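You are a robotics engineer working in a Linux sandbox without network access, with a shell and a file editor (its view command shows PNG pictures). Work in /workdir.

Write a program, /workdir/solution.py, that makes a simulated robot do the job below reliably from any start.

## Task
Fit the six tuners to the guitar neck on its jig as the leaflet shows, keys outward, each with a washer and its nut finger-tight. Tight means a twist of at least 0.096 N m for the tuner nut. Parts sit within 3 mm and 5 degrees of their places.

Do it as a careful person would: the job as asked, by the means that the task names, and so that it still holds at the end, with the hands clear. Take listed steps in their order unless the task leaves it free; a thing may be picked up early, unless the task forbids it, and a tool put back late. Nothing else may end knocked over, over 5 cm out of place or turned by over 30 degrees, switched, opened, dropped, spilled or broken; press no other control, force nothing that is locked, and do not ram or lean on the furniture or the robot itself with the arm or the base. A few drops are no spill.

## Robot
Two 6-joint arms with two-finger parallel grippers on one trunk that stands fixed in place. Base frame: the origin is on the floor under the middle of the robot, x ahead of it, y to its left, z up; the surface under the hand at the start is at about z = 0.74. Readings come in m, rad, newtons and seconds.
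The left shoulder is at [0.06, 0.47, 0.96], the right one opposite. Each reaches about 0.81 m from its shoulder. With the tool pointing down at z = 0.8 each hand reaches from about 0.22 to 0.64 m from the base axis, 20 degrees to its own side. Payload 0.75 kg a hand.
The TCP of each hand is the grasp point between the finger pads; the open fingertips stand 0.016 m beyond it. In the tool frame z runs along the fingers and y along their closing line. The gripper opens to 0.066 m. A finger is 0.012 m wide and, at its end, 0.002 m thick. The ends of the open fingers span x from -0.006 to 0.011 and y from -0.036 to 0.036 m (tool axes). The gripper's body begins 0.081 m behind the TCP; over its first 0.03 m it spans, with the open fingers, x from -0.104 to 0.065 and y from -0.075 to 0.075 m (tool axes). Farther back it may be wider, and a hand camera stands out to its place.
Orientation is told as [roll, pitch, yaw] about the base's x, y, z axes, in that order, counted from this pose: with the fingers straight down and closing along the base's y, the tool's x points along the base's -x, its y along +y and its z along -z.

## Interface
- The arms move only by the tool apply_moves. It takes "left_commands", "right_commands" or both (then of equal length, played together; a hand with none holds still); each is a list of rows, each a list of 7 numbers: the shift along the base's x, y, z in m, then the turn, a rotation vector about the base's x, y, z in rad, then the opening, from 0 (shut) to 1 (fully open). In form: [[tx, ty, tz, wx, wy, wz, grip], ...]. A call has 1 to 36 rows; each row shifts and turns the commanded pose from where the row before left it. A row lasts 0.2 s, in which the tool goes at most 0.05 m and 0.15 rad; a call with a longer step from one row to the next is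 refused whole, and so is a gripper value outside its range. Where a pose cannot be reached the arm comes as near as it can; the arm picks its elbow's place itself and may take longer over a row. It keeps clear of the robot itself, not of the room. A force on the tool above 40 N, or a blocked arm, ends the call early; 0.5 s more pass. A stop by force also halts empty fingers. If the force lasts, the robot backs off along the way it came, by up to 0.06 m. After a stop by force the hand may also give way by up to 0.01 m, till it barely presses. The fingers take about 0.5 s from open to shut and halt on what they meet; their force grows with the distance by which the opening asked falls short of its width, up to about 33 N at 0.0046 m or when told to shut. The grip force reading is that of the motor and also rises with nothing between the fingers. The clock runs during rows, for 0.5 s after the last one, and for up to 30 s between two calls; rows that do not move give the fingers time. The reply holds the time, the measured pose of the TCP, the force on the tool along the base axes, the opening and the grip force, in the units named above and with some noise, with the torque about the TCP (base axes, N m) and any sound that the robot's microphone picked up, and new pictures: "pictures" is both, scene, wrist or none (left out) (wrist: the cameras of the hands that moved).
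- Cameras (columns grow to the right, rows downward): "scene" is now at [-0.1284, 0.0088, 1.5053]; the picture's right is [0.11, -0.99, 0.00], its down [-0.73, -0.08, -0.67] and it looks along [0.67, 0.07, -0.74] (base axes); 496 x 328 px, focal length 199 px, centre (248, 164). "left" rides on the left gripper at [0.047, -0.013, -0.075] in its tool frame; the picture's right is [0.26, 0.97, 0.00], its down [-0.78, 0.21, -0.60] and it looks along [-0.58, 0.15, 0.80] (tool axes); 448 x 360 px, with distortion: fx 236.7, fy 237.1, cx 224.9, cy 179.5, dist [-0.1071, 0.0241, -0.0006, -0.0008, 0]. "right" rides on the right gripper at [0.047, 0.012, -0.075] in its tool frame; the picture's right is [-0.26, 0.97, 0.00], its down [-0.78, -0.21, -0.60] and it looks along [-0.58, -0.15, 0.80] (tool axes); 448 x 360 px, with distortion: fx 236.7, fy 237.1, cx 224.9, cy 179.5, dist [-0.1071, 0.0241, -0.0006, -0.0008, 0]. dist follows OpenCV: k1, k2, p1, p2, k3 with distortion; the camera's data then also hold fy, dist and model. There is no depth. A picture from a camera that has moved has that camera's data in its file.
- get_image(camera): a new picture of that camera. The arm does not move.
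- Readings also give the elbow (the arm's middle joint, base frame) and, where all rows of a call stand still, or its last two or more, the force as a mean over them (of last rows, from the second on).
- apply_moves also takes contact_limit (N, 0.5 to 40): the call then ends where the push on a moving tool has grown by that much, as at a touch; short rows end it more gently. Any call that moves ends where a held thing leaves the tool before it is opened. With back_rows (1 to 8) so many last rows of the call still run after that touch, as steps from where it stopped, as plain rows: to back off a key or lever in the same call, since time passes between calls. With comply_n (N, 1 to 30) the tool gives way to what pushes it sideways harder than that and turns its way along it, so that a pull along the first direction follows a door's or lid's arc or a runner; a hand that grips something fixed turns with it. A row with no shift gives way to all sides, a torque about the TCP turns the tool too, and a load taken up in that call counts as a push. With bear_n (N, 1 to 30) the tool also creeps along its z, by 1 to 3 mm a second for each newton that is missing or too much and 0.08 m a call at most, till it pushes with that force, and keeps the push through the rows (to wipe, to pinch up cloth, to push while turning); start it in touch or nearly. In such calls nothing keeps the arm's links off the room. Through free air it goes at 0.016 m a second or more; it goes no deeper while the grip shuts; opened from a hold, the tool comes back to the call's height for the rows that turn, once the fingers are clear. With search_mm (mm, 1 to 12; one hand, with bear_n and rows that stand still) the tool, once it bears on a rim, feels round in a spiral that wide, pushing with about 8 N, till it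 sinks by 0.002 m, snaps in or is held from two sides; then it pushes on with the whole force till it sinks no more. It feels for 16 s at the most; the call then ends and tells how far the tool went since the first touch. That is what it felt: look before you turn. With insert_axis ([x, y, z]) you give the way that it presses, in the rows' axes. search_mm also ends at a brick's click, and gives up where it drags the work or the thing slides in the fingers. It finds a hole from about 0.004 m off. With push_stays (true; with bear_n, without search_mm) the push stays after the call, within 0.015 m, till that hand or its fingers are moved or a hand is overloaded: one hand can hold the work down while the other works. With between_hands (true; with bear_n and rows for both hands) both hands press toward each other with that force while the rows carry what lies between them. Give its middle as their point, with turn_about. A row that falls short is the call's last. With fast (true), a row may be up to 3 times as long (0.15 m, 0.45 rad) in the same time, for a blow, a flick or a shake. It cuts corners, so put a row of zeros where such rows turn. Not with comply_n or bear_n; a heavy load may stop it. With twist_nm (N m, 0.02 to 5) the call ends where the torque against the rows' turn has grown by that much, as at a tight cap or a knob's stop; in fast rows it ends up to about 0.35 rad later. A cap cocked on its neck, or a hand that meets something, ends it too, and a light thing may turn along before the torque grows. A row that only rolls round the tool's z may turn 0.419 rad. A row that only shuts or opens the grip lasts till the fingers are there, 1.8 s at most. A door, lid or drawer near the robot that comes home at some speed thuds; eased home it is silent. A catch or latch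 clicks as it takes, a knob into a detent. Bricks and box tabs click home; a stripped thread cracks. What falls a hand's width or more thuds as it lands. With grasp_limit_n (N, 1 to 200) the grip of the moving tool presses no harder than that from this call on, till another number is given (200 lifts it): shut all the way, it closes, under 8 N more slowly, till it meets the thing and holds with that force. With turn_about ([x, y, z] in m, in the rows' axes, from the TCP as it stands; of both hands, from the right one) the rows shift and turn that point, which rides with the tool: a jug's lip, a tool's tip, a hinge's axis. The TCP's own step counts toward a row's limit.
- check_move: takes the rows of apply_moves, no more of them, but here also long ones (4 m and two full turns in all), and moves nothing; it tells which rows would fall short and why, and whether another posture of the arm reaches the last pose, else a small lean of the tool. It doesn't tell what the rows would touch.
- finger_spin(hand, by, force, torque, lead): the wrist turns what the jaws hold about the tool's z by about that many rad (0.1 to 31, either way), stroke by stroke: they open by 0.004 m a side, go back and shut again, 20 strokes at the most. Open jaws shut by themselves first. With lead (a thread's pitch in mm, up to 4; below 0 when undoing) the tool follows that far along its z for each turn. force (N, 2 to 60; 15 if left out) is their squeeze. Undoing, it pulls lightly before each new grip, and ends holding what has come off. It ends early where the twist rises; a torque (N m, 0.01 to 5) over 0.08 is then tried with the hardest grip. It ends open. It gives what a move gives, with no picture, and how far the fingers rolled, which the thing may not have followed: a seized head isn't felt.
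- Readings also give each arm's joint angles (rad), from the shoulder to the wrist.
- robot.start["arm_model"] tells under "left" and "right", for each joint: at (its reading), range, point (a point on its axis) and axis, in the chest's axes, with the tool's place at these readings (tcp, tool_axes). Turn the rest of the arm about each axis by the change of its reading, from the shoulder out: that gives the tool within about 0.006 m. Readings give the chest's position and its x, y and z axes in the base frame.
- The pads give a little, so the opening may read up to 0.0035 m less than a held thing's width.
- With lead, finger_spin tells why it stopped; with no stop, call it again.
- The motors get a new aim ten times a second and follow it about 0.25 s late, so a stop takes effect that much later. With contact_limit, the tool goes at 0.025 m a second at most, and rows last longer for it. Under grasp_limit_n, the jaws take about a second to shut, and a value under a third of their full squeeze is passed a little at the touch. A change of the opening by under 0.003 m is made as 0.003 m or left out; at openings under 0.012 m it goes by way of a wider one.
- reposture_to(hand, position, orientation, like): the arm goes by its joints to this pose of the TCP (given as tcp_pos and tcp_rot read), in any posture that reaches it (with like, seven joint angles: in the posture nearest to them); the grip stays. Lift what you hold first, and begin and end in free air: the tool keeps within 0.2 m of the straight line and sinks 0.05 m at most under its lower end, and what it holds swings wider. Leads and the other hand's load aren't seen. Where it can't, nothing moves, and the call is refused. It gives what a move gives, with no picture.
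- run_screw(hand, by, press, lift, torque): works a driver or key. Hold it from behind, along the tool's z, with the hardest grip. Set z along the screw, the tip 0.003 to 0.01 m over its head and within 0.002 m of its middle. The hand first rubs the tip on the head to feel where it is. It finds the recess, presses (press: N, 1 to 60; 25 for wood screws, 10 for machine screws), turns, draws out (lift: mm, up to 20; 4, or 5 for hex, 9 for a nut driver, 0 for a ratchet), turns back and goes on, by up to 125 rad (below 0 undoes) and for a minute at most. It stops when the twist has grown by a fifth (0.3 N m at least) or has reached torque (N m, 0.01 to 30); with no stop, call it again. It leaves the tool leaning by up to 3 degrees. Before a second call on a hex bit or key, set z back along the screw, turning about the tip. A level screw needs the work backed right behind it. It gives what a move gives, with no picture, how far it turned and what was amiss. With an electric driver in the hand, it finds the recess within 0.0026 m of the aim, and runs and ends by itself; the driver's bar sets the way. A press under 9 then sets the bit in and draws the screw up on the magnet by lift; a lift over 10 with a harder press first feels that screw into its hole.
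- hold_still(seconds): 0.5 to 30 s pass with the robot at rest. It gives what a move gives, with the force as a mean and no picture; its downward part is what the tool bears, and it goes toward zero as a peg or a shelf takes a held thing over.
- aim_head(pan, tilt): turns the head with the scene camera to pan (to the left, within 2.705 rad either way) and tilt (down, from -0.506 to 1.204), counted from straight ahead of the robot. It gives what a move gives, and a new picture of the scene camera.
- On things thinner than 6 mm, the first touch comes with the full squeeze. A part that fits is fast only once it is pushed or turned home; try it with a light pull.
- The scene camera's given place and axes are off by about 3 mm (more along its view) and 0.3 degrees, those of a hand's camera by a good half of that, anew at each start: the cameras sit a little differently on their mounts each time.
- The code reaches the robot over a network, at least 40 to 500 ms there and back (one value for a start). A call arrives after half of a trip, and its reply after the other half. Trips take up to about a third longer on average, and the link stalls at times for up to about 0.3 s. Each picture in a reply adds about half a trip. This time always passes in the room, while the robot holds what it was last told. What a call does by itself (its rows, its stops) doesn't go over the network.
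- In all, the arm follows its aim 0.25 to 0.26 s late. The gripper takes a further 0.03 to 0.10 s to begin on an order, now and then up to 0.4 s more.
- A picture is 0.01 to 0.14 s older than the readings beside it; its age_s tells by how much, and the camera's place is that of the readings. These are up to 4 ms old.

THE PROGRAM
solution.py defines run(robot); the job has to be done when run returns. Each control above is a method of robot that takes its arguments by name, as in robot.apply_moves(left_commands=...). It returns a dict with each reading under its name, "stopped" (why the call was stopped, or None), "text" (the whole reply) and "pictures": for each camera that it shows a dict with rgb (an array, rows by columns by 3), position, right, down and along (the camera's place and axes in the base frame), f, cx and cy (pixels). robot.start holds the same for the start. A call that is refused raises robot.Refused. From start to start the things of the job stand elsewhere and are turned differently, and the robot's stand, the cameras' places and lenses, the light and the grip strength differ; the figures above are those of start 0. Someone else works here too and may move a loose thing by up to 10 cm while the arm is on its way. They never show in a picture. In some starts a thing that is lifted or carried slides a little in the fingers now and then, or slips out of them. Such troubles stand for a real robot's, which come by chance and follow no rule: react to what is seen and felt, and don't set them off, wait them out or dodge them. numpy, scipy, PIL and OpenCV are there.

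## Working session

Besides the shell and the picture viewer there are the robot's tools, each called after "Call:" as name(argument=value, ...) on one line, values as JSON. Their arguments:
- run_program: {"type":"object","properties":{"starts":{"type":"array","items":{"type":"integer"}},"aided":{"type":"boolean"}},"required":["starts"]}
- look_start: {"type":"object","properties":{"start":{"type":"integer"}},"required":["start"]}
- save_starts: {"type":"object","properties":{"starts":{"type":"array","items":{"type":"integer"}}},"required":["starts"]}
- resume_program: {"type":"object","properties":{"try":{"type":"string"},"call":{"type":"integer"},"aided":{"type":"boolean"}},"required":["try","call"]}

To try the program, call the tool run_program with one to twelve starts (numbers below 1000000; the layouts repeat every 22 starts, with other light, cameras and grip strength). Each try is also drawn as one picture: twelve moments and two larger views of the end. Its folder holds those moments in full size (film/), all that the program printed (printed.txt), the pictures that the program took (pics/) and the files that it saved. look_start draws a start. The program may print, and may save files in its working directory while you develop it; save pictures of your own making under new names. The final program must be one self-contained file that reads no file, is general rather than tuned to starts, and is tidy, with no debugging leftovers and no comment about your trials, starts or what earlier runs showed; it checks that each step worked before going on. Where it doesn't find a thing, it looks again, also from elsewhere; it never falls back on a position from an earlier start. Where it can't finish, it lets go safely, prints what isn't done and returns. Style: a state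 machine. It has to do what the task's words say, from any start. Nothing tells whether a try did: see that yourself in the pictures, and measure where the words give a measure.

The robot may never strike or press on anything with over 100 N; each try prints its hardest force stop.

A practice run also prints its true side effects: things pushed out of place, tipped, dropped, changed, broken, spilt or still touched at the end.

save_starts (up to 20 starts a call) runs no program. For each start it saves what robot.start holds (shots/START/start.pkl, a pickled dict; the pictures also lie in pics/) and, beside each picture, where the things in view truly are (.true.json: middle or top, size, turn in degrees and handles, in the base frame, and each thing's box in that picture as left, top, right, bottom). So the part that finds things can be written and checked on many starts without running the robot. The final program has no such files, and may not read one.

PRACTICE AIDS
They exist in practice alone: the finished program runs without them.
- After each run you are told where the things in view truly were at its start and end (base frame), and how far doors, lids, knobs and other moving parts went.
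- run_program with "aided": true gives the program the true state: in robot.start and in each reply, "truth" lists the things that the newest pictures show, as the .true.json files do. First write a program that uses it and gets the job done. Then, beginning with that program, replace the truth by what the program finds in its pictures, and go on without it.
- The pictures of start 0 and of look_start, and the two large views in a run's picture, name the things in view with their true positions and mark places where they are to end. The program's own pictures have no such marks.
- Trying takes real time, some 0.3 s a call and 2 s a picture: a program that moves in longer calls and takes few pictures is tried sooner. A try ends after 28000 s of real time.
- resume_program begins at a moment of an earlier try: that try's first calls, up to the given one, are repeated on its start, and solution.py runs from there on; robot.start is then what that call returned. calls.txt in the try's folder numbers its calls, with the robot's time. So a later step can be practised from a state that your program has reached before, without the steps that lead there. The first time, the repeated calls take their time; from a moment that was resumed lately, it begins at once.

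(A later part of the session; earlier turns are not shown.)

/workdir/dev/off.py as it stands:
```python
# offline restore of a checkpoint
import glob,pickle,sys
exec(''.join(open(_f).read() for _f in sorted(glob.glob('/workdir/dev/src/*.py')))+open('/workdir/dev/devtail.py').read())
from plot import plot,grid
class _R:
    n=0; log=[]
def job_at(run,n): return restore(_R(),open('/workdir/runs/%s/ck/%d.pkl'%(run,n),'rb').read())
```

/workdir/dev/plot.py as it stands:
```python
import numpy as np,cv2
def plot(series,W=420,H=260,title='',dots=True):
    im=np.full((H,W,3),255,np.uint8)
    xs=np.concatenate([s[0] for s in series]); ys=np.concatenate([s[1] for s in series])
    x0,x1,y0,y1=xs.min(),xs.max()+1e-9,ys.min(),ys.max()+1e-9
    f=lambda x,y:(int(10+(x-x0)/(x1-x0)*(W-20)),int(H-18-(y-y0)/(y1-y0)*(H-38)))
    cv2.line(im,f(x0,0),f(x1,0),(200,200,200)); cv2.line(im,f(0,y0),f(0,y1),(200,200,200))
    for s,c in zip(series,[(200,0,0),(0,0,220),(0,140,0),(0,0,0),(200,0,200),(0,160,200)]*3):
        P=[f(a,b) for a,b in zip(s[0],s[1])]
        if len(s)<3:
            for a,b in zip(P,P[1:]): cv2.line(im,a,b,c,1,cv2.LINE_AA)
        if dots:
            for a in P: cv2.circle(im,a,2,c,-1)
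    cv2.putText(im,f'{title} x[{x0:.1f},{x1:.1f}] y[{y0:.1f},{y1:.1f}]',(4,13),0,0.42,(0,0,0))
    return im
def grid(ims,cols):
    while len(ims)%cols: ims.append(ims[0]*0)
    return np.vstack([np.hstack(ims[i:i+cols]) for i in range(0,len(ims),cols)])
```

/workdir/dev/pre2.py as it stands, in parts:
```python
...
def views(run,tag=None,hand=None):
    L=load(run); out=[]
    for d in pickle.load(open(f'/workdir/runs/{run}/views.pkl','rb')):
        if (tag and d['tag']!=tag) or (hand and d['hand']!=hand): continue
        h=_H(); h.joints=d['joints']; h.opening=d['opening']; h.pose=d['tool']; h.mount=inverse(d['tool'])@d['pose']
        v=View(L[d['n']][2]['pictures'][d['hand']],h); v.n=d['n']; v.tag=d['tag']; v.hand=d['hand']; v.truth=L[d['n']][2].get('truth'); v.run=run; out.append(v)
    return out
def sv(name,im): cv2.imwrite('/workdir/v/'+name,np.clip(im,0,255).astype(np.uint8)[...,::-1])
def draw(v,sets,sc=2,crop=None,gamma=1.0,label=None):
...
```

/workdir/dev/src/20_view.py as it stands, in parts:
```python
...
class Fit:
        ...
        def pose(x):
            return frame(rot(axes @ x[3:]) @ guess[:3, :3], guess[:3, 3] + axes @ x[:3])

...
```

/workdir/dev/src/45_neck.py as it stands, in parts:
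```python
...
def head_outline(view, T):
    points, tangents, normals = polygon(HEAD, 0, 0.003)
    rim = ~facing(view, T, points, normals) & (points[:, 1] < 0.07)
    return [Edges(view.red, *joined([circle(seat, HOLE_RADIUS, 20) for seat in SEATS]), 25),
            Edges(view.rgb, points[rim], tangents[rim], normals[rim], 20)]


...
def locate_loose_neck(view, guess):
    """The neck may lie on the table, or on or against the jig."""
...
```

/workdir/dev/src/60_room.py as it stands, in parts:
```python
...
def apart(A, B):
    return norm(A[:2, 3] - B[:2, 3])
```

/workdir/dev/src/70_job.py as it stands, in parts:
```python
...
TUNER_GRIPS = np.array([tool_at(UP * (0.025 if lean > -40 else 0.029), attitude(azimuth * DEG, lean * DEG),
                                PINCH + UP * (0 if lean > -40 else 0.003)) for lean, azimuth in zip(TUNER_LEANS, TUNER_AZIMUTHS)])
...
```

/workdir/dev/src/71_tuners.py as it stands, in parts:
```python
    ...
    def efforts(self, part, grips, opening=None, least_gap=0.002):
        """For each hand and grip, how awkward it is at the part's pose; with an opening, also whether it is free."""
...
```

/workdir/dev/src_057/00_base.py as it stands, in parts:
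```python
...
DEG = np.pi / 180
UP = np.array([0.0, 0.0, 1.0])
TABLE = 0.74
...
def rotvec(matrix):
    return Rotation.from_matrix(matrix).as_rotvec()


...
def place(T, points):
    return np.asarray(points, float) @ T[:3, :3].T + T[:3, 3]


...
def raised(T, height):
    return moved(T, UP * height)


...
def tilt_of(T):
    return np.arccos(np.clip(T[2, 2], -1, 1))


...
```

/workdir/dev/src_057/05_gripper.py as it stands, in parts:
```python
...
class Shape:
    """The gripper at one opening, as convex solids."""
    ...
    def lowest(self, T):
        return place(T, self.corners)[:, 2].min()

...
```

Call:
run_program(starts=[44,45,46,47,48,51,52,55,58,61,62,63], aided=true)

```text
start 44: the program ran to its end; ended at 646 s after 364 calls; force stops 1, the hardest at 40 N; side effects: none; picture: runs/058_start44/film.png
truly, at the start (base frame, m): guitar neck middle [0.379, 0.163, 0.754], turned -88.0 degrees; tuner middle [0.489, -0.468, 0.762], turned -85.0 degrees; fibre washer middle [0.582, -0.269, 0.761], turned -91.0 degrees; tuner middle [0.569, -0.462, 0.762], turned 33.0 degrees; fibre washer middle [0.616, -0.27, 0.761], turned -91.0 degrees; tuner middle [0.502, -0.208, 0.762], turned -17.0 degrees; fibre washer middle [0.65, -0.271, 0.761], turned -91.0 degrees; tuner middle [0.483, -0.285, 0.762], turned 69.0 degrees; fibre washer middle [0.581, -0.303, 0.761], turned -91.0 degrees; tuner middle [0.4, -0.276, 0.762], turned 143.0 degrees; fibre washer middle [0.615, -0.304, 0.761], turned -91.0 degrees; tuner middle [0.72, -0.256, 0.762], turned 58.0 degrees; fibre washer middle [0.649, -0.305, 0.761], turned -91.0 degrees; tuner nut middle [0.58, -0.337, 0.763], turned -91.0 degrees; tuner nut middle [0.614, -0.338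, 0.763], turned -91.0 degrees; tuner nut middle [0.648, -0.339, 0.763], turned -91.0 degrees
truly, at the end (base frame, m): guitar neck middle [0.379, 0.163, 0.754], turned -88.0 degrees; tuner middle [0.582, -0.046, 0.774], turned 90.0 degrees; fibre washer middle [0.582, -0.269, 0.761], turned -91.0 degrees; tuner middle [0.504, -0.046, 0.774], turned -90.0 degrees; tuner middle [0.524, -0.117, 0.764], turned 158.0 degrees; tuner middle [0.582, -0.084, 0.774], turned 89.0 degrees; tuner middle [0.35, -0.274, 0.748], turned 24.0 degrees; tuner nut middle [0.613, -0.372, 0.763], turned -91.0 degrees; tuner nut middle [0.647, -0.373, 0.763], turned -91.0 degrees; peg board middle [0.615, -0.321, 0.752], turned -91.0 degrees

start 45: the program ran to its end; ended at 1650 s after 843 calls; force stops 1, the hardest at 40 N; side effects: none; picture: runs/058_start45/film.png
truly, at the start (base frame, m): guitar neck middle [0.348, 0.151, 0.754], turned -93.0 degrees; tuner middle [0.695, -0.251, 0.762], turned 125.0 degrees; fibre washer middle [0.533, -0.182, 0.761], turned -91.0 degrees; tuner middle [0.307, -0.289, 0.762], turned 9.0 degrees; fibre washer middle [0.567, -0.183, 0.761], turned -91.0 degrees; tuner middle [0.409, -0.438, 0.762], turned 70.0 degrees; fibre washer middle [0.601, -0.184, 0.761], turned -91.0 degrees; tuner middle [0.365, -0.317, 0.762], turned 168.0 degrees; fibre washer middle [0.532, -0.216, 0.761], turned -91.0 degrees; tuner middle [0.434, -0.366, 0.762], turned -119.0 degrees; fibre washer middle [0.566, -0.217, 0.761], turned -91.0 degrees; tuner middle [0.589, -0.389, 0.762], turned 11.0 degrees; fibre washer middle [0.6, -0.218, 0.761], turned -91.0 degrees; tuner nut middle [0.531, -0.25, 0.763], turned -91.0 degrees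; tuner nut middle [0.565, -0.251, 0.763], turned -91.0 degrees; tuner nut middle [0.599, -0.252, 0.763], turned -91.0 degrees
truly, at the end (base frame, m): guitar neck middle [0.347, 0.152, 0.754], turned -93.0 degrees; tuner middle [0.431, -0.092, 0.772], turned -63.0 degrees; tuner middle [0.398, -0.022, 0.765], turned -58.0 degrees; tuner middle [0.532, 0.004, 0.774], turned 90.0 degrees; tuner middle [0.482, 0.004, 0.774], turned 90.0 degrees; tuner middle [0.533, -0.034, 0.774], turned 92.0 degrees; fibre washer middle [0.566, -0.217, 0.761], turned -91.0 degrees; tuner middle [0.422, -0.055, 0.774], turned -71.0 degrees; fibre washer middle [0.6, -0.218, 0.761], turned -91.0 degrees; tuner nut middle [0.565, -0.251, 0.763], turned -91.0 degrees; tuner nut middle [0.599, -0.252, 0.763], turned -91.0 degrees; peg board middle [0.566, -0.234, 0.752], turned -91.0 degrees

start 46: the program ran to its end; ended at 1208 s after 514 calls; force stops 0; side effects: none; picture: runs/058_start46/film.png
truly, at the start (base frame, m): guitar neck middle [0.283, 0.322, 0.754], turned -92.0 degrees; tuner middle [0.403, -0.177, 0.762], turned 25.0 degrees; tuner middle [0.564, -0.24, 0.762], turned -36.0 degrees; tuner middle [0.282, -0.197, 0.762], turned -92.0 degrees; tuner middle [0.386, -0.044, 0.762], turned -172.0 degrees; tuner middle [0.301, -0.072, 0.762], turned -109.0 degrees; tuner middle [0.681, -0.14, 0.762], turned 30.0 degrees; tuner nut middle [0.485, -0.134, 0.763], turned -91.0 degrees; tuner leaflet middle [0.648, 0.236, 0.873], turned -79.0 degrees
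truly, at the end (base frame, m): guitar neck middle [0.283, 0.322, 0.754], turned -92.0 degrees; tuner middle [0.404, 0.154, 0.774], turned -91.0 degrees; fibre washer middle [0.486, -0.032, 0.761], turned -91.0 degrees; tuner middle [0.403, 0.116, 0.774], turned -90.0 degrees; tuner middle [0.483, 0.116, 0.774], turned 90.0 degrees; tuner middle [0.482, 0.154, 0.774], turned 90.0 degrees; fibre washer middle [0.485, -0.066, 0.761], turned -91.0 degrees; tuner middle [0.377, 0.018, 0.755], turned 48.0 degrees; fibre washer middle [0.519, -0.067, 0.761], turned -91.0 degrees; tuner middle [0.482, 0.078, 0.774], turned 90.0 degrees

start 47: the program ran to its end; ended at 939 s after 475 calls; force stops 0; side effects: none; picture: runs/058_start47/film.png
truly, at the start (base frame, m): guitar neck middle [0.329, 0.247, 0.754], turned -87.0 degrees; tuner middle [0.5, -0.215, 0.762], turned -131.0 degrees; fibre washer middle [0.624, -0.213, 0.761], turned -119.0 degrees; tuner middle [0.37, -0.218, 0.762], turned -21.0 degrees; fibre washer middle [0.653, -0.229, 0.761], turned -119.0 degrees; tuner middle [0.341, -0.141, 0.762], turned 159.0 degrees; tuner middle [0.393, -0.29, 0.762], turned -32.0 degrees; fibre washer middle [0.607, -0.243, 0.761], turned -119.0 degrees; tuner middle [0.483, -0.365, 0.762], turned -168.0 degrees; fibre washer middle [0.637, -0.259, 0.761], turned -119.0 degrees; tuner middle [0.422, -0.395, 0.762], turned -156.0 degrees; fibre washer middle [0.667, -0.276, 0.761], turned -119.0 degrees; tuner nut middle [0.591, -0.272, 0.763], turned -119.0 degrees; tuner nut middle [0.62, -0.289, 0.763], turned -119.0 degrees; tuner nut middle [0.65, -0.305, 0.763], turned -119.0 degrees; tuner nut middle [0.574, -0.302, 0.763],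 turned -119.0 degrees
truly, at the end (base frame, m): guitar neck middle [0.329, 0.247, 0.754], turned -87.0 degrees; tuner middle [0.454, -0.034, 0.774], turned -90.0 degrees; fibre washer middle [0.624, -0.213, 0.761], turned -119.0 degrees; tuner middle [0.532, 0.004, 0.774], turned 90.0 degrees; tuner middle [0.442, -0.163, 0.748], turned -179.0 degrees; tuner middle [0.532, -0.034, 0.774], turned 90.0 degrees; fibre washer middle [0.607, -0.243, 0.761], turned -119.0 degrees; tuner middle [0.454, 0.004, 0.774], turned -92.0 degrees; fibre washer middle [0.637, -0.259, 0.761], turned -119.0 degrees; tuner middle [0.532, -0.072, 0.774], turned 89.0 degrees; tuner nut middle [0.591, -0.272, 0.763], turned -119.0 degrees; tuner nut middle [0.62, -0.289, 0.763], turned -119.0 degrees; tuner nut middle [0.574, -0.302, 0.763], turned -119.0 degrees; tuner nut middle [0.604, -0.319, 0.763], turned -119.0 degrees

start 48: the program ran to its end; ended at 638 s after 442 calls; force stops 0; side effects: none; picture: runs/058_start48/film.png
truly, at the start (base frame, m): guitar neck middle [0.251, 0.173, 0.754], turned -85.0 degrees; tuner middle [0.455, -0.382, 0.762], turned 163.0 degrees; fibre washer middle [0.549, -0.213, 0.761], turned -88.0 degrees; tuner middle [0.3, -0.424, 0.762], turned -160.0 degrees; fibre washer middle [0.583, -0.212, 0.761], turned -88.0 degrees; tuner middle [0.401, -0.322, 0.762], turned -20.0 degrees; fibre washer middle [0.617, -0.211, 0.761], turned -88.0 degrees; tuner middle [0.587, -0.394, 0.762], turned 135.0 degrees; fibre washer middle [0.55, -0.247, 0.761], turned -88.0 degrees; tuner middle [0.431, -0.228, 0.762], turned -70.0 degrees; fibre washer middle [0.584, -0.246, 0.761], turned -88.0 degrees; tuner middle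 [0.263, -0.235, 0.762], turned 71.0 degrees; fibre washer middle [0.617, -0.245, 0.761], turned -88.0 degrees; tuner nut middle [0.55, -0.281, 0.763], turned -88.0 degrees; tuner nut middle [0.584, -0.28, 0.763], turned -88.0 degrees; tuner nut middle [0.618, -0.279, 0.763], turned -88.0 degrees
truly, at the end (base frame, m): guitar neck middle [0.443, 0.146, 0.778], turned -90.0 degrees; fibre washer middle [0.549, -0.213, 0.761], turned -88.0 degrees; fibre washer middle [0.583, -0.212, 0.761], turned -88.0 degrees; fibre washer middle [0.617, -0.211, 0.761], turned -88.0 degrees; fibre washer middle [0.55, -0.247, 0.761], turned -88.0 degrees; fibre washer middle [0.584, -0.246, 0.761], turned -88.0 degrees; tuner nut middle [0.55, -0.281, 0.763], turned -88.0 degrees; tail block middle [0.408, 0.845, 0.76], turned 0.0 degrees; short brace middle [0.358, 0.888, 0.745], turned 0.0 degrees; peg board middle [0.584, -0.263, 0.752], turned -88.0 degrees

start 51: the program ran to its end; ended at 676 s after 317 calls; force stops 0; side effects: none; picture: runs/058_start51/film.png
truly, at the start (base frame, m): guitar neck middle [0.248, 0.327, 0.754], turned -87.0 degrees; tuner middle [0.549, -0.098, 0.762], turned -51.0 degrees; fibre washer middle [0.427, -0.203, 0.761], turned -97.0 degrees; tuner middle [0.401, -0.385, 0.762], turned 83.0 degrees; fibre washer middle [0.461, -0.207, 0.761], turned -97.0 degrees; tuner middle [0.337, -0.317, 0.762], turned -59.0 degrees; fibre washer middle [0.495, -0.211, 0.761], turned -97.0 degrees; tuner middle [0.335, -0.177, 0.762], turned 41.0 degrees; fibre washer middle [0.423, -0.237, 0.761], turned -97.0 degrees; tuner middle [0.64, -0.169, 0.762], turned 9.0 degrees; fibre washer middle [0.457, -0.241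, 0.761], turned -97.0 degrees; tuner middle [0.282, -0.406, 0.762], turned -30.0 degrees; fibre washer middle [0.491, -0.245, 0.761], turned -97.0 degrees; tuner nut middle [0.419, -0.271, 0.763], turned -97.0 degrees; tuner nut middle [0.453, -0.275, 0.763], turned -97.0 degrees; tuner nut middle [0.487, -0.279, 0.763], turned -97.0 degrees
truly, at the end (base frame, m): guitar neck middle [0.248, 0.327, 0.754], turned -87.0 degrees; tuner middle [0.432, -0.072, 0.774], turned 90.0 degrees; fibre washer middle [0.427, -0.203, 0.761], turned -97.0 degrees; tuner middle [0.249, -0.04, 0.748], turned 38.0 degrees; fibre washer middle [0.461, -0.207, 0.761], turned -97.0 degrees; tuner middle [0.384, -0.324, 0.755], turned 4.0 degrees; fibre washer middle [0.495, -0.211, 0.761], turned -97.0 degrees; tuner middle [0.432, 0.004, 0.774], turned 90.0 degrees; fibre washer middle [0.423, -0.237, 0.761], turned -97.0 degrees; tuner middle [0.432, -0.034, 0.774], turned 91.0 degrees; fibre washer middle [0.457, -0.241, 0.761], turned -97.0 degrees; tuner middle [0.353, 0.004, 0.774], turned -90.0 degrees; fibre washer middle [0.491, -0.245, 0.761], turned -97.0 degrees; tuner nut middle [0.419, -0.271, 0.763], turned -97.0 degrees; tuner nut middle [0.453, -0.275, 0.763], turned -97.0 degrees; tuner nut middle [0.416, -0.305, 0.763], turned -94.0 degrees

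start 52: the program ran to its end; ended at 2283 s after 802 calls; force stops 0; side effects: none; picture: runs/058_start52/film.png
truly, at the start (base frame, m): guitar neck middle [0.299, 0.324, 0.754], turned -96.0 degrees; tuner middle [0.348, -0.123, 0.762], turned 106.0 degrees; fibre washer middle [0.465, -0.078, 0.761], turned -103.0 degrees; tuner middle [0.584, -0.285, 0.762], turned 88.0 degrees; fibre washer middle [0.498, -0.086, 0.761], turned -103.0 degrees; tuner middle [0.695, -0.068, 0.762], turned 129.0 degrees; fibre washer middle [0.531, -0.093, 0.761], turned -103.0 degrees; tuner middle [0.695, -0.192, 0.762], turned -46.0 degrees; fibre washer middle [0.457, -0.111, 0.761], turned -103.0 degrees; tuner middle [0.498, -0.271, 0.762], turned 42.0 degrees; fibre washer middle [0.49, -0.119, 0.761], turned -103.0 degrees; tuner middle [0.572, -0.009, 0.762], turned 30.0 degrees; fibre washer middle [0.523, -0.126, 0.761], turned -103.0 degrees; tuner nut middle [0.449, -0.144, 0.763], turned -103.0 degrees; tuner nut middle [0.482, -0.152, 0.763], turned -103.0 degrees; tuner nut middle [0.515, -0.16, 0.763], turned -103.0 degrees
truly, at the end (base frame, m): guitar neck middle [0.299, 0.324, 0.754], turned -96.0 degrees; tuner middle [0.31, 0.098, 0.765], turned 40.0 degrees; tuner middle [0.482, 0.104, 0.774], turned 90.0 degrees; fibre washer middle [0.498, -0.086, 0.761], turned -103.0 degrees; tuner middle [0.404, 0.066, 0.774], turned -90.0 degrees; tuner middle [0.482, 0.066, 0.774], turned 89.0 degrees; tuner middle [0.403, 0.104, 0.774], turned -90.0 degrees; fibre washer middle [0.49, -0.119, 0.761], turned -103.0 degrees; tuner middle [0.642, -0.001, 0.748], turned -139.0 degrees

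start 55: the program ran to its end; ended at 1448 s after 1079 calls; force stops 2, the hardest at 40 N; side effects: none; picture: runs/058_start55/film.png
truly, at the start (base frame, m): guitar neck middle [0.245, 0.094, 0.754], turned -98.0 degrees; tuner middle [0.335, -0.426, 0.762], turned 178.0 degrees; fibre washer middle [0.429, -0.201, 0.761], turned -90.0 degrees; tuner middle [0.551, -0.128, 0.762], turned -134.0 degrees; fibre washer middle [0.463, -0.201, 0.761], turned -90.0 degrees; tuner middle [0.363, -0.215, 0.762], turned 15.0 degrees; fibre washer middle [0.497, -0.201, 0.761], turned -90.0 degrees; fibre washer middle [0.429, -0.235, 0.761], turned -90.0 degrees; tuner middle [0.565, -0.288, 0.762], turned 39.0 degrees; fibre washer middle [0.463, -0.235, 0.761], turned -90.0 degrees; tuner middle [0.322, -0.356, 0.762], turned -79.0 degrees; fibre washer middle [0.497, -0.235, 0.761], turned -90.0 degrees; tuner nut middle [0.429, -0.269, 0.763], turned -90.0 degrees; tuner nut middle [0.463, -0.269, 0.763], turned -90.0 degrees; tuner nut middle [0.497, -0.269, 0.763], turned -90.0 degrees; tuner nut middle [0.429, -0.303, 0.763], turned -90.0 degrees
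truly, at the end (base frame, m): guitar neck middle [0.395, 0.196, 0.778], turned -90.0 degrees; peg board middle [0.463, -0.252, 0.752], turned -90.0 degrees; tail block middle [0.358, 0.895, 0.76], turned 0.0 degrees

start 58: the program ran to its end; ended at 1448 s after 600 calls; force stops 0; side effects: none; picture: runs/058_start58/film.png
truly, at the start (base frame, m): guitar neck middle [0.283, 0.403, 0.754], turned -94.0 degrees; tuner middle [0.618, -0.116, 0.762], turned 76.0 degrees; fibre washer middle [0.45, -0.096, 0.761], turned -93.0 degrees; tuner middle [0.61, -0.273, 0.762], turned 65.0 degrees; fibre washer middle [0.484, -0.098, 0.761], turned -93.0 degrees; tuner middle [0.506, -0.303, 0.762], turned 26.0 degrees; fibre washer middle [0.518, -0.1, 0.761], turned -93.0 degrees; tuner middle [0.285, -0.091, 0.762], turned -30.0 degrees; fibre washer middle [0.449, -0.13, 0.761], turned -93.0 degrees; tuner middle [0.266, -0.17, 0.762], turned -45.0 degrees; fibre washer middle [0.482, -0.132, 0.761], turned -93.0 degrees; tuner middle [0.298, 0.04, 0.762], turned 128.0 degrees; fibre washer middle [0.516, -0.134, 0.761], turned -93.0 degrees; tuner nut middle [0.447, -0.164, 0.763], turned -93.0 degrees; tuner nut middle [0.481, -0.166, 0.763], turned -93.0 degrees; tuner nut middle [0.515, -0.168, 0.763], turned -93.0 degrees
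truly, at the end (base frame, m): guitar neck middle [0.436, 0.313, 0.793], turned -91.0 degrees; tuner middle [0.4, 0.028, 0.772], turned -90.0 degrees; fibre washer middle [0.45, -0.096, 0.761], turned -93.0 degrees; tuner middle [0.483, 0.028, 0.774], turned 90.0 degrees; tuner middle [0.4, 0.066, 0.772], turned -90.0 degrees; fibre washer middle [0.518, -0.1, 0.761], turned -93.0 degrees; tuner middle [0.4, 0.104, 0.772], turned -90.0 degrees; fibre washer middle [0.449, -0.13, 0.761], turned -93.0 degrees; tuner middle [0.483, 0.066, 0.774], turned 90.0 degrees; fibre washer middle [0.482, -0.132, 0.761], turned -93.0 degrees; tuner middle [0.483, 0.104, 0.774], turned 90.0 degrees; tuner nut middle [0.447, -0.164, 0.763], turned -93.0 degrees; tuner nut middle [0.481, -0.166, 0.763], turned -93.0 degrees; tuner leaflet middle [0.64, 0.265, 0.873], turned -83.0 degrees

start 61: the program ran to its end; ended at 393 s after 171 calls; force stops 0; side effects: none; picture: runs/058_start61/film.png
truly, at the start (base frame, m): guitar neck middle [0.255, 0.304, 0.754], turned -92.0 degrees; tuner middle [0.229, -0.091, 0.762], turned -24.0 degrees; fibre washer middle [0.492, -0.133, 0.761], turned -107.0 degrees; tuner middle [0.319, -0.246, 0.762], turned -74.0 degrees; fibre washer middle [0.524, -0.143, 0.761], turned -107.0 degrees; tuner middle [0.282, -0.391, 0.762], turned -139.0 degrees; fibre washer middle [0.557, -0.153, 0.761], turned -107.0 degrees; tuner middle [0.325, -0.31, 0.762], turned 79.0 degrees; fibre washer middle [0.482, -0.165, 0.761], turned -107.0 degrees; tuner middle [0.55, -0.017, 0.762], turned -45.0 degrees; fibre washer middle [0.514, -0.175, 0.761], turned -107.0 degrees; tuner middle [0.311, -0.136, 0.762], turned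 121.0 degrees; fibre washer middle [0.547, -0.185, 0.761], turned -107.0 degrees; tuner nut middle [0.472, -0.198, 0.763], turned -107.0 degrees; tuner nut middle [0.504, -0.208, 0.763], turned -107.0 degrees; tuner nut middle [0.537, -0.218, 0.763], turned -107.0 degrees
truly, at the end (base frame, m): guitar neck middle [0.255, 0.304, 0.754], turned -92.0 degrees; tuner middle [0.433, 0.054, 0.774], turned 90.0 degrees; tuner middle [0.404, -0.138, 0.748], turned 150.0 degrees; tuner middle [0.324, -0.101, 0.751], turned 74.0 degrees; tuner middle [0.325, -0.31, 0.762], turned 79.0 degrees; tuner middle [0.55, -0.017, 0.762], turned -45.0 degrees; tuner middle [0.311, -0.131, 0.76], turned 133.0 degrees; peg board middle [0.509, -0.192, 0.752], turned -107.0 degrees

start 62: the program ran to its end; ended at 770 s after 412 calls; force stops 0; side effects: none; picture: runs/058_start62/film.png
truly, at the start (base frame, m): guitar neck middle [0.266, 0.121, 0.754], turned -93.0 degrees; tuner middle [0.667, -0.165, 0.762], turned -77.0 degrees; fibre washer middle [0.43, -0.188, 0.761], turned -90.0 degrees; tuner middle [0.214, -0.243, 0.762], turned 177.0 degrees; fibre washer middle [0.464, -0.188, 0.761], turned -90.0 degrees; tuner middle [0.212, -0.3, 0.762], turned -76.0 degrees; tuner middle [0.277, -0.389, 0.762], turned -75.0 degrees; fibre washer middle [0.43, -0.222, 0.761], turned -90.0 degrees; tuner middle [0.292, -0.321, 0.762], turned -63.0 degrees; fibre washer middle [0.464, -0.222, 0.761], turned -90.0 degrees; tuner middle [0.32, -0.245, 0.762], turned -123.0 degrees; tuner nut middle [0.43, -0.256, 0.763], turned -90.0 degrees; tuner nut middle [0.464, -0.256, 0.763], turned -90.0 degrees; tuner nut middle [0.498, -0.257, 0.763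], turned -90.0 degrees; tuner nut middle [0.429, -0.29, 0.763], turned -90.0 degrees; tuner nut middle [0.463, -0.29, 0.763], turned -90.0 degrees
truly, at the end (base frame, m): guitar neck middle [0.266, 0.121, 0.754], turned -93.0 degrees; tuner middle [0.432, -0.072, 0.774], turned 90.0 degrees; tuner middle [0.432, -0.034, 0.774], turned 90.0 degrees; tuner middle [0.354, 0.004, 0.774], turned -91.0 degrees; tuner middle [0.433, 0.004, 0.774], turned 89.0 degrees; tuner middle [0.37, -0.219, 0.748], turned 168.0 degrees; tuner middle [0.31, -0.269, 0.748], turned -10.0 degrees; peg board middle [0.464, -0.239, 0.752], turned -90.0 degrees; tail block middle [0.358, 0.895, 0.76], turned 0.0 degrees

start 63: the program ran to its end; ended at 659 s after 294 calls; force stops 0; side effects: none; picture: runs/058_start63/film.png
truly, at the start (base frame, m): guitar neck middle [0.294, 0.297, 0.754], turned -89.0 degrees; tuner middle [0.331, -0.305, 0.762], turned -91.0 degrees; fibre washer middle [0.476, -0.144, 0.761], turned -98.0 degrees; tuner middle [0.34, -0.099, 0.762], turned -164.0 degrees; fibre washer middle [0.51, -0.149, 0.761], turned -98.0 degrees; tuner middle [0.248, -0.061, 0.762], turned -32.0 degrees; fibre washer middle [0.544, -0.153, 0.761], turned -98.0 degrees; tuner middle [0.403, -0.162, 0.762], turned -178.0 degrees; fibre washer middle [0.472, -0.178, 0.761], turned -98.0 degrees; tuner middle [0.676, -0.074, 0.762], turned -87.0 degrees; fibre washer middle [0.506, -0.182, 0.761], turned -98.0 degrees; tuner middle [0.3, -0.214, 0.762], turned -119.0 degrees; fibre washer middle [0.539, -0.187, 0.761], turned -98.0 degrees; tuner nut middle [0.467, -0.212, 0.763], turned -98.0 degrees; tuner nut middle [0.501, -0.216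, 0.763], turned -98.0 degrees; tuner nut middle [0.535, -0.221, 0.763], turned -98.0 degrees
truly, at the end (base frame, m): guitar neck middle [0.294, 0.297, 0.754], turned -89.0 degrees; tuner middle [0.426, -0.089, 0.754], turned -39.0 degrees; tuner middle [0.404, 0.054, 0.774], turned -90.0 degrees; tuner middle [0.376, -0.003, 0.76], turned -23.0 degrees; tuner middle [0.482, 0.016, 0.774], turned 90.0 degrees; tuner middle [0.482, -0.022, 0.774], turned 90.0 degrees; tuner middle [0.482, 0.054, 0.774], turned 90.0 degrees; peg board middle [0.503, -0.199, 0.752], turned -98.0 degrees
```

```bash
cd /workdir/runs; for d in 058*; do echo "#### $d"; grep -E "DROPPED|STRAY|^NECK|!!|Not fin|Error|bad grip|== (look_again|give_up|set_neck_down|check_neck|choose_ring)" $d/out.txt | sed 's/  */ /g' | cut -c1-150 | uniq -c | head -16; done
```

```text
#### 058_start44
      1 DROPPED tuner at [ 507.81 -147.32 861.84]
      1 !! TROUBLE Lost dropped 72
      1 STRAY [557.46 -69.56 763.91] 104 [([0.552, -0.068, 0.763], 109)]
      1 !! TROUBLE Trouble no tuner can be reached 79
      1 DROPPED tuner at [ 477.15 -201.05 850.83]
      1 !! TROUBLE Lost dropped 92
      1 STRAY [557.25 -70.23 763.43] 103 [([0.552, -0.068, 0.763], 109)]
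      1 !! TROUBLE Trouble no tuner can be reached 99
      1 !! TROUBLE Trouble the hand met something 161
      1 STRAY [ 528.42 -120.13 762.85] 101 [([0.524, -0.117, 0.764], 105), ([0.582, -0.084, 0.774], 0)]
      1 !! TROUBLE Trouble no tuner can be reached 267
      1 STRAY [ 528.75 -119.22 763.1 ] 102 [([0.524, -0.117, 0.764], 105), ([0.582, -0.084, 0.774], 0), ([0.583, -0.122, 0.774], 0)]
      1 !! TROUBLE Trouble no tuner can be reached 339
      1 STRAY [ 528.32 -119.52 762.74] 102 [([0.524, -0.117, 0.764], 105), ([0.582, -0.084, 0.774], 0), ([0.583, -0.122, 0.774], 0)]
      1 !! TROUBLE Trouble no tuner can be reached 343
      1 STRAY [ 528.55 -119.48 762.5 ] 102 [([0.524, -0.117, 0.764], 105), ([0.582, -0.084, 0.774], 0), ([0.583, -0.122, 0.774], 0)]
#### 058_start45
      1 DROPPED tuner at [ 426.15 -227.88 867.53]
      1 !! TROUBLE Lost dropped 70
      1 DROPPED tuner at [ 455.07 -203.07 852.93]
      1 !! TROUBLE Lost dropped 87
      1 STRAY [ 380.6 -181.67 750.14] 87 [([0.384, -0.185, 0.751], 90)]
      1 NECK [332.05 -77.37 755. ] [ 0. 0. -2.65] [([0.348, 0.151, 0.754], 0, -93.0)] [0, 0, 0, 0, 0, 0]
      1 DROPPED neck at 1.0
      1 !! TROUBLE Lost dropped 522
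      1 NECK [487.24 -30.41 778.39] [0.81 0.09 0.25] [([0.493, 0.196, 0.778], 0, -90.0)] [0, 0, 0, 0, 0, 0]
      1 == set_neck_down [537]
      1 !! TROUBLE Trouble the hand met something 542
      1 NECK [453.87 -36.9 781.34] [-2.53 -4.62 24.52] [([0.366, 0.169, 0.769], 4, -66.0)] [4, 6, 1, 0, 1, 0]
      1 == set_neck_down [562]
      1 STRAY [521.17 11.88 775.13] 0 [([0.483, 0.004, 0.774], 0), ([0.493, -0.027, 0.778], 0)]
      1 bad grip 0.0
      1 STRAY [405.24 -35.35 745.1 ] 114 [([0.431, -0.092, 0.772], 19), ([0.398, -0.022, 0.765], 24), ([0.422, -0.055, 0.774], 0)]
#### 058_start46
      1 DROPPED tuner at [383.89 18.07 865.92]
      1 !! TROUBLE Lost dropped 86
      1 STRAY [461.11 -98.68 758.62] 9 [([0.453, -0.094, 0.771], 31)]
      1 bad grip 0.0206
      1 STRAY [459.09 -96.48 758.36] 12 [([0.451, -0.093, 0.77], 29)]
      1 bad grip 0.0206
      1 STRAY [451.97 -97.21 763.97] 13 [([0.451, -0.094, 0.77], 29)]
      1 DROPPED tuner at [335.36 -5.6 858.53]
      1 !! TROUBLE Lost dropped 251
      1 STRAY [371.9 18. 751.98] 86 [([0.377, 0.018, 0.755], 79)]
      1 !! TROUBLE Trouble no tuner can be reached 258
      1 STRAY [368.15 16.8 746.59] 97 [([0.377, 0.018, 0.755], 79)]
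      1 !! TROUBLE Trouble no tuner can be reached 473
      1 STRAY [367.89 17.08 748.18] 93 [([0.377, 0.018, 0.755], 79)]
      1 !! TROUBLE Trouble no tuner can be reached 477
      1 STRAY [368.45 16.93 750.06] 94 [([0.377, 0.018, 0.755], 79)]
#### 058_start47
      1 DROPPED tuner at [445.69 -73.46 851.9 ]
      1 !! TROUBLE Lost dropped 48
      1 STRAY [ 447.4 -162.91 747.25] 102 [([0.442, -0.163, 0.748], 105)]
      1 !! TROUBLE Trouble no tuner can be reached 55
      1 DROPPED tuner at [469.64 -90.8 860.19]
      1 !! TROUBLE Lost dropped 74
      1 STRAY [500.88 -66.72 777.57] 1 [([0.496, -0.067, 0.778], 0)]
      1 STRAY [455.81 -33.06 775.69] 0 [([0.454, -0.034, 0.774], 0), ([0.454, 0.004, 0.774], 0)]
      1 STRAY [ 447.75 -162.37 746.65] 103 [([0.442, -0.163, 0.748], 105)]
      1 !! TROUBLE Trouble no tuner can be reached 420
      1 STRAY [ 447.7 -162.4 746.18] 102 [([0.442, -0.163, 0.748], 105)]
      1 !! TROUBLE Trouble no tuner can be reached 424
      1 STRAY [ 447.3 -162.29 747.77] 102 [([0.442, -0.163, 0.748], 105)]
      1 !! TROUBLE Trouble no tuner can be reached 428
      1 STRAY [ 448.06 -162.34 748.23] 101 [([0.442, -0.163, 0.748], 105)]
      1 !! TROUBLE Trouble no tuner can be reached 432
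#### 058_start48
      1 DROPPED tuner at [ 481.65 -186.09 855.9 ]
      1 !! TROUBLE Lost dropped 67
      1 DROPPED tuner at [ 414.05 -241.73 853.18]
      1 !! TROUBLE Lost dropped 79
      1 NECK [276.58 -54.86 755. ] [0. 0. 4.67] [([0.251, 0.173, 0.754], 0, -85.0)] [0, 0, 0, 0, 0, 0]
      1 DROPPED neck at 1.0
      1 !! TROUBLE Lost dropped 331
      1 NECK [449.77 -82.73 778.04] [0.77 0.1 0.17] [([0.442, 0.146, 0.778], 0, -90.0)] [0, 0, 0, 0, 0, 0]
      1 == set_neck_down [346]
      1 NECK [276.59 -50.45 755. ] [0. 0. 5.01] [([0.251, 0.177, 0.754], 0, -85.0)] [0, 0, 0, 0, 0, 0]
      1 == check_neck [439]
      1 == choose_ring [440] (held)
#### 058_start51
      1 DROPPED tuner at [ 360.9 -266.37 858.91]
      1 !! TROUBLE Lost dropped 50
      1 STRAY [ 383.66 -332.03 750.45] 94 [([0.384, -0.324, 0.755], 79)]
      1 !! TROUBLE Trouble no tuner can be reached 57
      1 DROPPED tuner at [ 409.45 -133.94 906.03]
      1 !! TROUBLE Lost dropped 66
      1 STRAY [246.76 -48.64 749.46] 87 [([0.249, -0.04, 0.748], 105)]
      1 !! TROUBLE Trouble no tuner can be reached 73
      1 STRAY [247.36 -46.95 749.74] 96 [([0.249, -0.04, 0.748], 105)]
      1 !! TROUBLE Trouble no tuner can be reached 268
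      1 STRAY [247.03 -46.66 747.8 ] 94 [([0.249, -0.04, 0.748], 105)]
      1 !! TROUBLE Trouble no tuner can be reached 274
      1 STRAY [246.42 -45.9 747.73] 95 [([0.249, -0.04, 0.748], 105)]
      1 !! TROUBLE Trouble no tuner can be reached 280
      1 STRAY [249.41 -45.48 744.57] 103 [([0.249, -0.04, 0.748], 105)]
      1 !! TROUBLE Trouble no tuner can be reached 286
#### 058_start52
      1 DROPPED tuner at [407.29 36.66 870.52]
      1 !! TROUBLE Lost dropped 76
      1 STRAY [ 203.32 -131.61 755.92] 85 []
      1 bad grip 0.0
      1 DROPPED tuner at [517.9 37.38 886.04]
      1 !! TROUBLE Lost dropped 193
      1 STRAY [169.38 1.76 751.64] 100 []
      1 !! TROUBLE Trouble no tuner can be reached 232
      1 STRAY [482.34 103.05 775.21] 0 [([0.482, 0.104, 0.774], 0)]
      1 STRAY [644.68 -1.49 746.27] 102 [([0.642, -0.001, 0.748], 105)]
      1 !! TROUBLE Trouble no tuner can be reached 499
      1 STRAY [ 176.12 -266.67 751.5 ] 100 []
      1 !! TROUBLE Trouble no tuner can be reached 529
      1 STRAY [ 176.75 -229.17 752.19] 96 []
      1 !! TROUBLE Trouble no tuner can be reached 559
      1 STRAY [172.29 -24.13 754. ] 86 []
#### 058_start55
      1 DROPPED tuner at [ 375.62 -347.8 864.99]
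      1 !! TROUBLE Lost dropped 51
      1 DROPPED tuner at [ 418.31 -236.55 870.58]
      1 !! TROUBLE Lost dropped 71
      1 NECK [ 223.08 -129.43 755. ] [ 0. 0. -8.17] [([0.245, 0.094, 0.754], 0, -98.0)] [0, 0, 0, 0, 0, 0]
      1 DROPPED neck at 0.82
      1 !! TROUBLE Lost dropped 406
      1 NECK [372.65 -48.42 813.64] [-3.54 -1.79 -3.3 ] [([0.376, 0.178, 0.798], 4, -93.0)] [0, 13, 0, 0, 0]
      1 == set_neck_down [421]
      1 STRAY [366.81 -68.73 776.67] 0 [([0.357, -0.034, 0.778], 13), ([0.356, -0.072, 0.779], 14)]
      1 STRAY [359.01 -27.71 776.66] 0 [([0.357, -0.034, 0.778], 13), ([0.354, 0.004, 0.774], 0), ([0.353, -0.072, 0.774], 0)]
      1 NECK [ 224.54 -127.08 755. ] [ 0. 0. -7.94] [([0.245, 0.097, 0.754], 0, -97.0)] [0, 0, 0, 0, 0, 0]
      1 == set_neck_down [755]
      1 STRAY [367.56 -27.54 776.54] 0 [([0.356, -0.034, 0.779], 15), ([0.354, 0.004, 0.774], 0)]
      1 STRAY [439.02 -67.11 776.48] 0 [([0.462, -0.069, 0.77], 23), ([0.432, -0.034, 0.774], 0)]
      1 bad grip 0.0
#### 058_start58
      1 DROPPED tuner at [445.28 83.6 853.75]
      1 !! TROUBLE Lost dropped 47
      1 STRAY [481.38 70.86 776.7 ] 7 [([0.477, 0.074, 0.778], 0)]
      1 DROPPED tuner at [354.58 45.58 856.61]
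      1 !! TROUBLE Lost dropped 88
      1 STRAY [332.74 9.56 750.59] 86 [([0.329, 0.009, 0.751], 90)]
      1 NECK [270.94 170.68 755. ] [ 0. 0. -3.77] [([0.283, 0.403, 0.754], 0, -94.0)] [0, 0, 0, 0, 0, 0]
      1 DROPPED neck at 0.8
      1 !! TROUBLE Lost dropped 437
      1 !! TROUBLE Trouble the neck or the peg board is no longer to be found 456
      1 !! TROUBLE Trouble the neck or the peg board is no longer to be found 472
      1 !! TROUBLE Trouble the neck or the peg board is no longer to be found 488
      1 !! TROUBLE Trouble the neck or the peg board is no longer to be found 504
      1 !! TROUBLE Trouble the neck or the peg board is no longer to be found 520
      1 !! TROUBLE Trouble the neck or the peg board is no longer to be found 536
      1 !! TROUBLE Trouble the neck or the peg board is no longer to be found 552
#### 058_start61
      1 DROPPED tuner at [ 348.26 -192.41 855.21]
      1 !! TROUBLE Lost dropped 55
      1 STRAY [ 408.64 -140.06 747.85] 100 [([0.404, -0.138, 0.748], 105)]
      1 !! TROUBLE Trouble no tuner can be reached 62
      1 DROPPED tuner at [ 364.87 -236.65 854.36]
      1 !! TROUBLE Lost dropped 72
      1 STRAY [ 409.23 -141.17 749.4 ] 97 [([0.404, -0.138, 0.748], 105)]
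      1 !! TROUBLE Trouble no tuner can be reached 79
      1 STRAY [ 408.76 -140.42 748.27] 99 [([0.404, -0.138, 0.748], 105)]
      1 !! TROUBLE Trouble no tuner can be reached 87
      1 STRAY [329.65 -99.92 747.85] 99 [([0.324, -0.101, 0.751], 108), ([0.311, -0.131, 0.76], 10)]
      1 !! TROUBLE Trouble no tuner can be reached 128
      1 STRAY [ 328.65 -101.07 749.21] 104 [([0.324, -0.101, 0.751], 108), ([0.311, -0.131, 0.76], 10)]
      1 !! TROUBLE Trouble no tuner can be reached 134
      1 STRAY [328.89 -99.63 748.55] 99 [([0.324, -0.101, 0.751], 108), ([0.311, -0.131, 0.76], 10)]
      1 !! TROUBLE Trouble no tuner can be reached 140
#### 058_start62
      1 DROPPED tuner at [ 346.56 -221.46 857.57]
      1 !! TROUBLE Lost dropped 65
      1 STRAY [ 308.18 -273.62 746.02] 102 [([0.292, -0.321, 0.762], 0), ([0.31, -0.269, 0.748], 105)]
      1 !! TROUBLE Trouble no tuner can be reached 72
      1 DROPPED tuner at [ 337.83 -233.21 864.06]
      1 !! TROUBLE Lost dropped 81
      1 STRAY [ 307.1 -272.88 746.35] 104 [([0.31, -0.269, 0.748], 105)]
      1 !! TROUBLE Trouble no tuner can be reached 88
      1 STRAY [ 307.04 -274.62 744.62] 106 [([0.31, -0.269, 0.748], 105)]
      1 !! TROUBLE Trouble no tuner can be reached 166
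      1 STRAY [ 370.22 -221.95 742.66] 104 [([0.37, -0.219, 0.748], 105)]
      1 !! TROUBLE Trouble no tuner can be reached 383
      1 STRAY [ 307.04 -275.26 744.75] 106 [([0.31, -0.269, 0.748], 105)]
      1 !! TROUBLE Trouble no tuner can be reached 387
      1 STRAY [ 307.01 -275.3 745.04] 106 [([0.31, -0.269, 0.748], 105)]
      1 !! TROUBLE Trouble no tuner can be reached 391
#### 058_start63
      1 DROPPED tuner at [284.93 -33.79 854.65]
      1 !! TROUBLE Lost dropped 69
      1 STRAY [375.53 -1.36 754.78] 85 [([0.376, -0.003, 0.76], 83)]
      1 !! TROUBLE Trouble no tuner can be reached 78
      1 DROPPED tuner at [ 405.25 -116.51 866.34]
      1 !! TROUBLE Lost dropped 89
      1 STRAY [372.89 0.08 752.93] 86 [([0.376, -0.003, 0.76], 83)]
      1 !! TROUBLE Trouble no tuner can be reached 96
      1 STRAY [424.54 -91.64 749.45] 107 [([0.426, -0.089, 0.754], 109), ([0.396, -0.137, 0.762], 0)]
      1 !! TROUBLE Trouble no tuner can be reached 221
      1 STRAY [372.46 1.34 752.73] 85 [([0.376, -0.003, 0.76], 83)]
      1 !! TROUBLE Trouble no tuner can be reached 227
      1 STRAY [372.41 1.34 752.47] 85 [([0.376, -0.003, 0.76], 83)]
      1 !! TROUBLE Trouble no tuner can be reached 231
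      1 STRAY [424.78 -87.55 751.15] 105 [([0.426, -0.089, 0.754], 109)]
      1 !! TROUBLE Trouble no tuner can be reached 263
```

```bash
cd /workdir/dev; cat > y15.py <<'EOF'
exec(open('off.py').read())
import re
trace=lambda *a:None
CASES=[]
for d in sorted(glob.glob('/workdir/runs/058*')):
    run=d.split('/')[-1]; last=[]
    for n in re.findall(r'== fetch_tuner \[(\d+)\]',open(d+'/out.txt').read()):
        job,name=job_at(run,int(n))
        if name!='fetch_tuner' or tilt_of(job.tuner)<40*DEG or job.tuner[0,3]<0.21 or any(apart(job.tuner,T)<0.01 for T in last): continue
        last.append(job.tuner); CASES.append((run,int(n)))
pickle.dump(CASES,open('fetch.pkl','wb'))
for run,n in CASES:
    job,_=job_at(run,n); tuner=job.tuner
    target = raised(tuner, max(TABLE + 0.0105 - place(tuner, UP * 0.029)[2], 0))
    a=job.efforts(target,TUNER_GRIPS); b=job.efforts(target,TUNER_GRIPS,0.026); sh=Shape(0.026)
    low=np.array([sh.lowest(target@G)-TABLE>0.002 for G in TUNER_GRIPS])
    print(run[4:],n,tuner[:3,3]*1e3,'tilt',round(tilt_of(tuner)/DEG),'post dir',round(np.arctan2(tuner[1,2],tuner[0,2])/DEG),'key z %.2f'%tuner[2,0],'reach',np.isfinite(a).sum(),'table ok',low.sum(),'both',(np.isfinite(a)&low).sum(),'free',np.isfinite(b).sum())
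EOF
python3 y15.py; grep -A12 "== set_neck_down \[537" ../runs/058_start45/out.txt | cut -c1-200; grep -B12 "== set_neck_down \[537" ../runs/058_start45/out.txt | cut -c1-200;  grep -A8 "DROPPED neck" ../runs/058_start58/out.txt | cut -c1-200
```

```text
start45 94 [ 366.05 -159.87  749.92] tilt 87 post dir -90 key z -0.06 reach 241 table ok 23 both 23 free 21
start58 95 [356.24  -2.05 750.76] tilt 86 post dir 120 key z -0.11 reach 236 table ok 37 both 17 free 17
== set_neck_down [537]
   [542] apply_moves stopped: stopped in row 1 (left hand): the force on the tool passed its limit at 40 N (the readings are from after the stop); the commanded
!! TROUBLE Trouble the hand met something 542
== recover [542]
== next_step [544]
== find_neck [544]
relocate 0.07 [ 26.37 -13.46  25.29] 4.07587853208274
relocate 0.69 [-25.86  10.08  26.34] -5.6150062945189365
== pick_neck [551]
NECK [453.87 -36.9  781.34] [-2.53 -4.62 24.52] [([0.366, 0.169, 0.769], 4, -66.0)] [4, 6, 1, 0, 1, 0]
neck grip [0] [352.81 184.2  775.79]
  neck 0.67 [-34.2   -7.44   3.34] [-2.33 -4.97 24.14] vs guess [-0.14  0.13 -0.  ] op 60.1 [2.5, -0.5, 2.9]
  neck 0.69 [-35.09  -7.81   3.36] [-2.32 -5.19 24.28] vs guess [-1.03 -0.25  0.02] op 44.9 [1.7, -1.7, 5.6]
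!! TROUBLE Lost dropped 522
== recover [522]
== next_step [524]
== find_neck [524]
relocate 0.65 [-1.84  0.63 23.39] -0.24513511037892077
== pick_neck [527]
NECK [487.24 -30.41 778.39] [0.81 0.09 0.25] [([0.493, 0.196, 0.778], 0, -90.0)] [0, 0, 0, 0, 0, 0]
neck grip [0] [486.18 212.44 790.81]
  neck 0.67 [-0.54 -0.97  0.25] [ 0.88  0.22 -0.15] vs guess [ 0.15  0.11 -0.14] op 59.5 [1.6, -0.4, 4.0]
  neck 0.67 [-0.68 -1.11  0.26] [0.78 0.14 0.13] vs guess [ 0.01 -0.03 -0.12] op 47.2 [1.6, -0.4, 4.7]
== carry_neck [535]
  neck 0.76 [-1.86  0.36  2.86] [0.26 0.73 0.01] vs guess [0.13 0.14 1.03] op 47.2 [4.6, -2.5, -14.4]
== set_neck_down [537]
DROPPED neck at 0.8
!! TROUBLE Lost dropped 437
== recover [437]
== next_step [439]
== find_neck [439]
relocate 0.43 [24.3  1.8 58.6] -0.33878076925383
relocate 0.42 [-33.12  20.86  64.76] 4.392575607777929
relocate 0.41 [-33.04  24.01  64.31] 4.445879078085028
relocate 0.4 [-33.35  20.98  64.7 ] 4.399618458943198
```

```bash
cd /workdir/dev; sed -i "s/name!='fetch_tuner' or //" y15.py; python3 y15.py; cat > y16.py <<'EOF'
exec(open('off.py').read())
from pre2 import views,load,draw,sv
trace=lambda *a:None
V=views('058_start58','find_neck'); job,_=job_at('058_start58',439); V=[v for v in V if v.n>439][:2]; ims=[]
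for v in V:
    f=locate_loose_neck(v,job.room.neck); print(v.n,f.count,f.share,f.pose[:3,3],rotvec(f.pose[:3,:3])/DEG)
    ims.append(cv2.resize(draw(v,[place(f.pose,e.points) for e in head_outline(v,f.pose)],2),(672,540)))
sv('a.png',np.hstack(ims))
EOF
python3 y16.py
```

```text
start44 339 [ 553.93 -113.81  768.  ] tilt 102 post dir 157 key z -0.03 reach 84 table ok 28 both 24 free 0
start45 94 [ 366.05 -159.87  749.92] tilt 87 post dir -90 key z -0.06 reach 241 table ok 23 both 23 free 21
start45 597 [397.82 -58.9  762.21] tilt 114 post dir 36 key z -0.00 reach 8 table ok 0 both 0 free 0
start46 473 [343.27  10.75 754.04] tilt 97 post dir 48 key z -0.20 reach 109 table ok 9 both 9 free 0
start47 420 [ 426.63 -147.56  756.8 ] tilt 103 post dir 0 key z 0.00 reach 0 table ok 5 both 0 free 0
start47 448 [ 558.5  -127.85  763.6 ] tilt 86 post dir 99 key z -0.12 reach 10 table ok 115 both 3 free 0
start51 268 [273.49 -46.06 753.39] tilt 96 post dir -144 key z 0.02 reach 194 table ok 10 both 7 free 0
start51 304 [ 447.31 -134.39  763.54] tilt 90 post dir 88 key z 0.17 reach 81 table ok 96 both 50 free 0
start52 499 [619.    -4.08 756.73] tilt 102 post dir 40 key z 0.00 reach 0 table ok 5 both 0 free 0
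start55 848 [ 356.69 -122.61  762.93] tilt 90 post dir 89 key z 0.00 reach 181 table ok 93 both 112 free 0
start58 95 [356.24  -2.05 750.76] tilt 86 post dir 120 key z -0.11 reach 236 table ok 37 both 17 free 17
start61 170 [ 347.33 -117.66  753.5 ] tilt 96 post dir 105 key z 0.10 reach 196 table ok 11 both 16 free 0
start62 383 [ 393.17 -211.73  757.48] tilt 104 post dir 169 key z -0.15 reach 170 table ok 1 both 1 free 0
start62 387 [ 284.7  -286.41  758.32] tilt 106 post dir -9 key z -0.14 reach 197 table ok 0 both 0 free 0
start63 227 [346.82  -2.76 749.13] tilt 85 post dir 43 key z 0.12 reach 117 table ok 27 both 27 free 0
start63 263 [ 404.   -103.39  758.23] tilt 105 post dir 5 key z 0.26 reach 0 table ok 0 both 0 free 0
442 79 0.42934782608695654 [0.45 0.08 0.81] [ 0.69 -3.58 -0.72]
446 68 0.40476190476190477 [0.45 0.08 0.82] [-0.55  3.1  -0.88]
```

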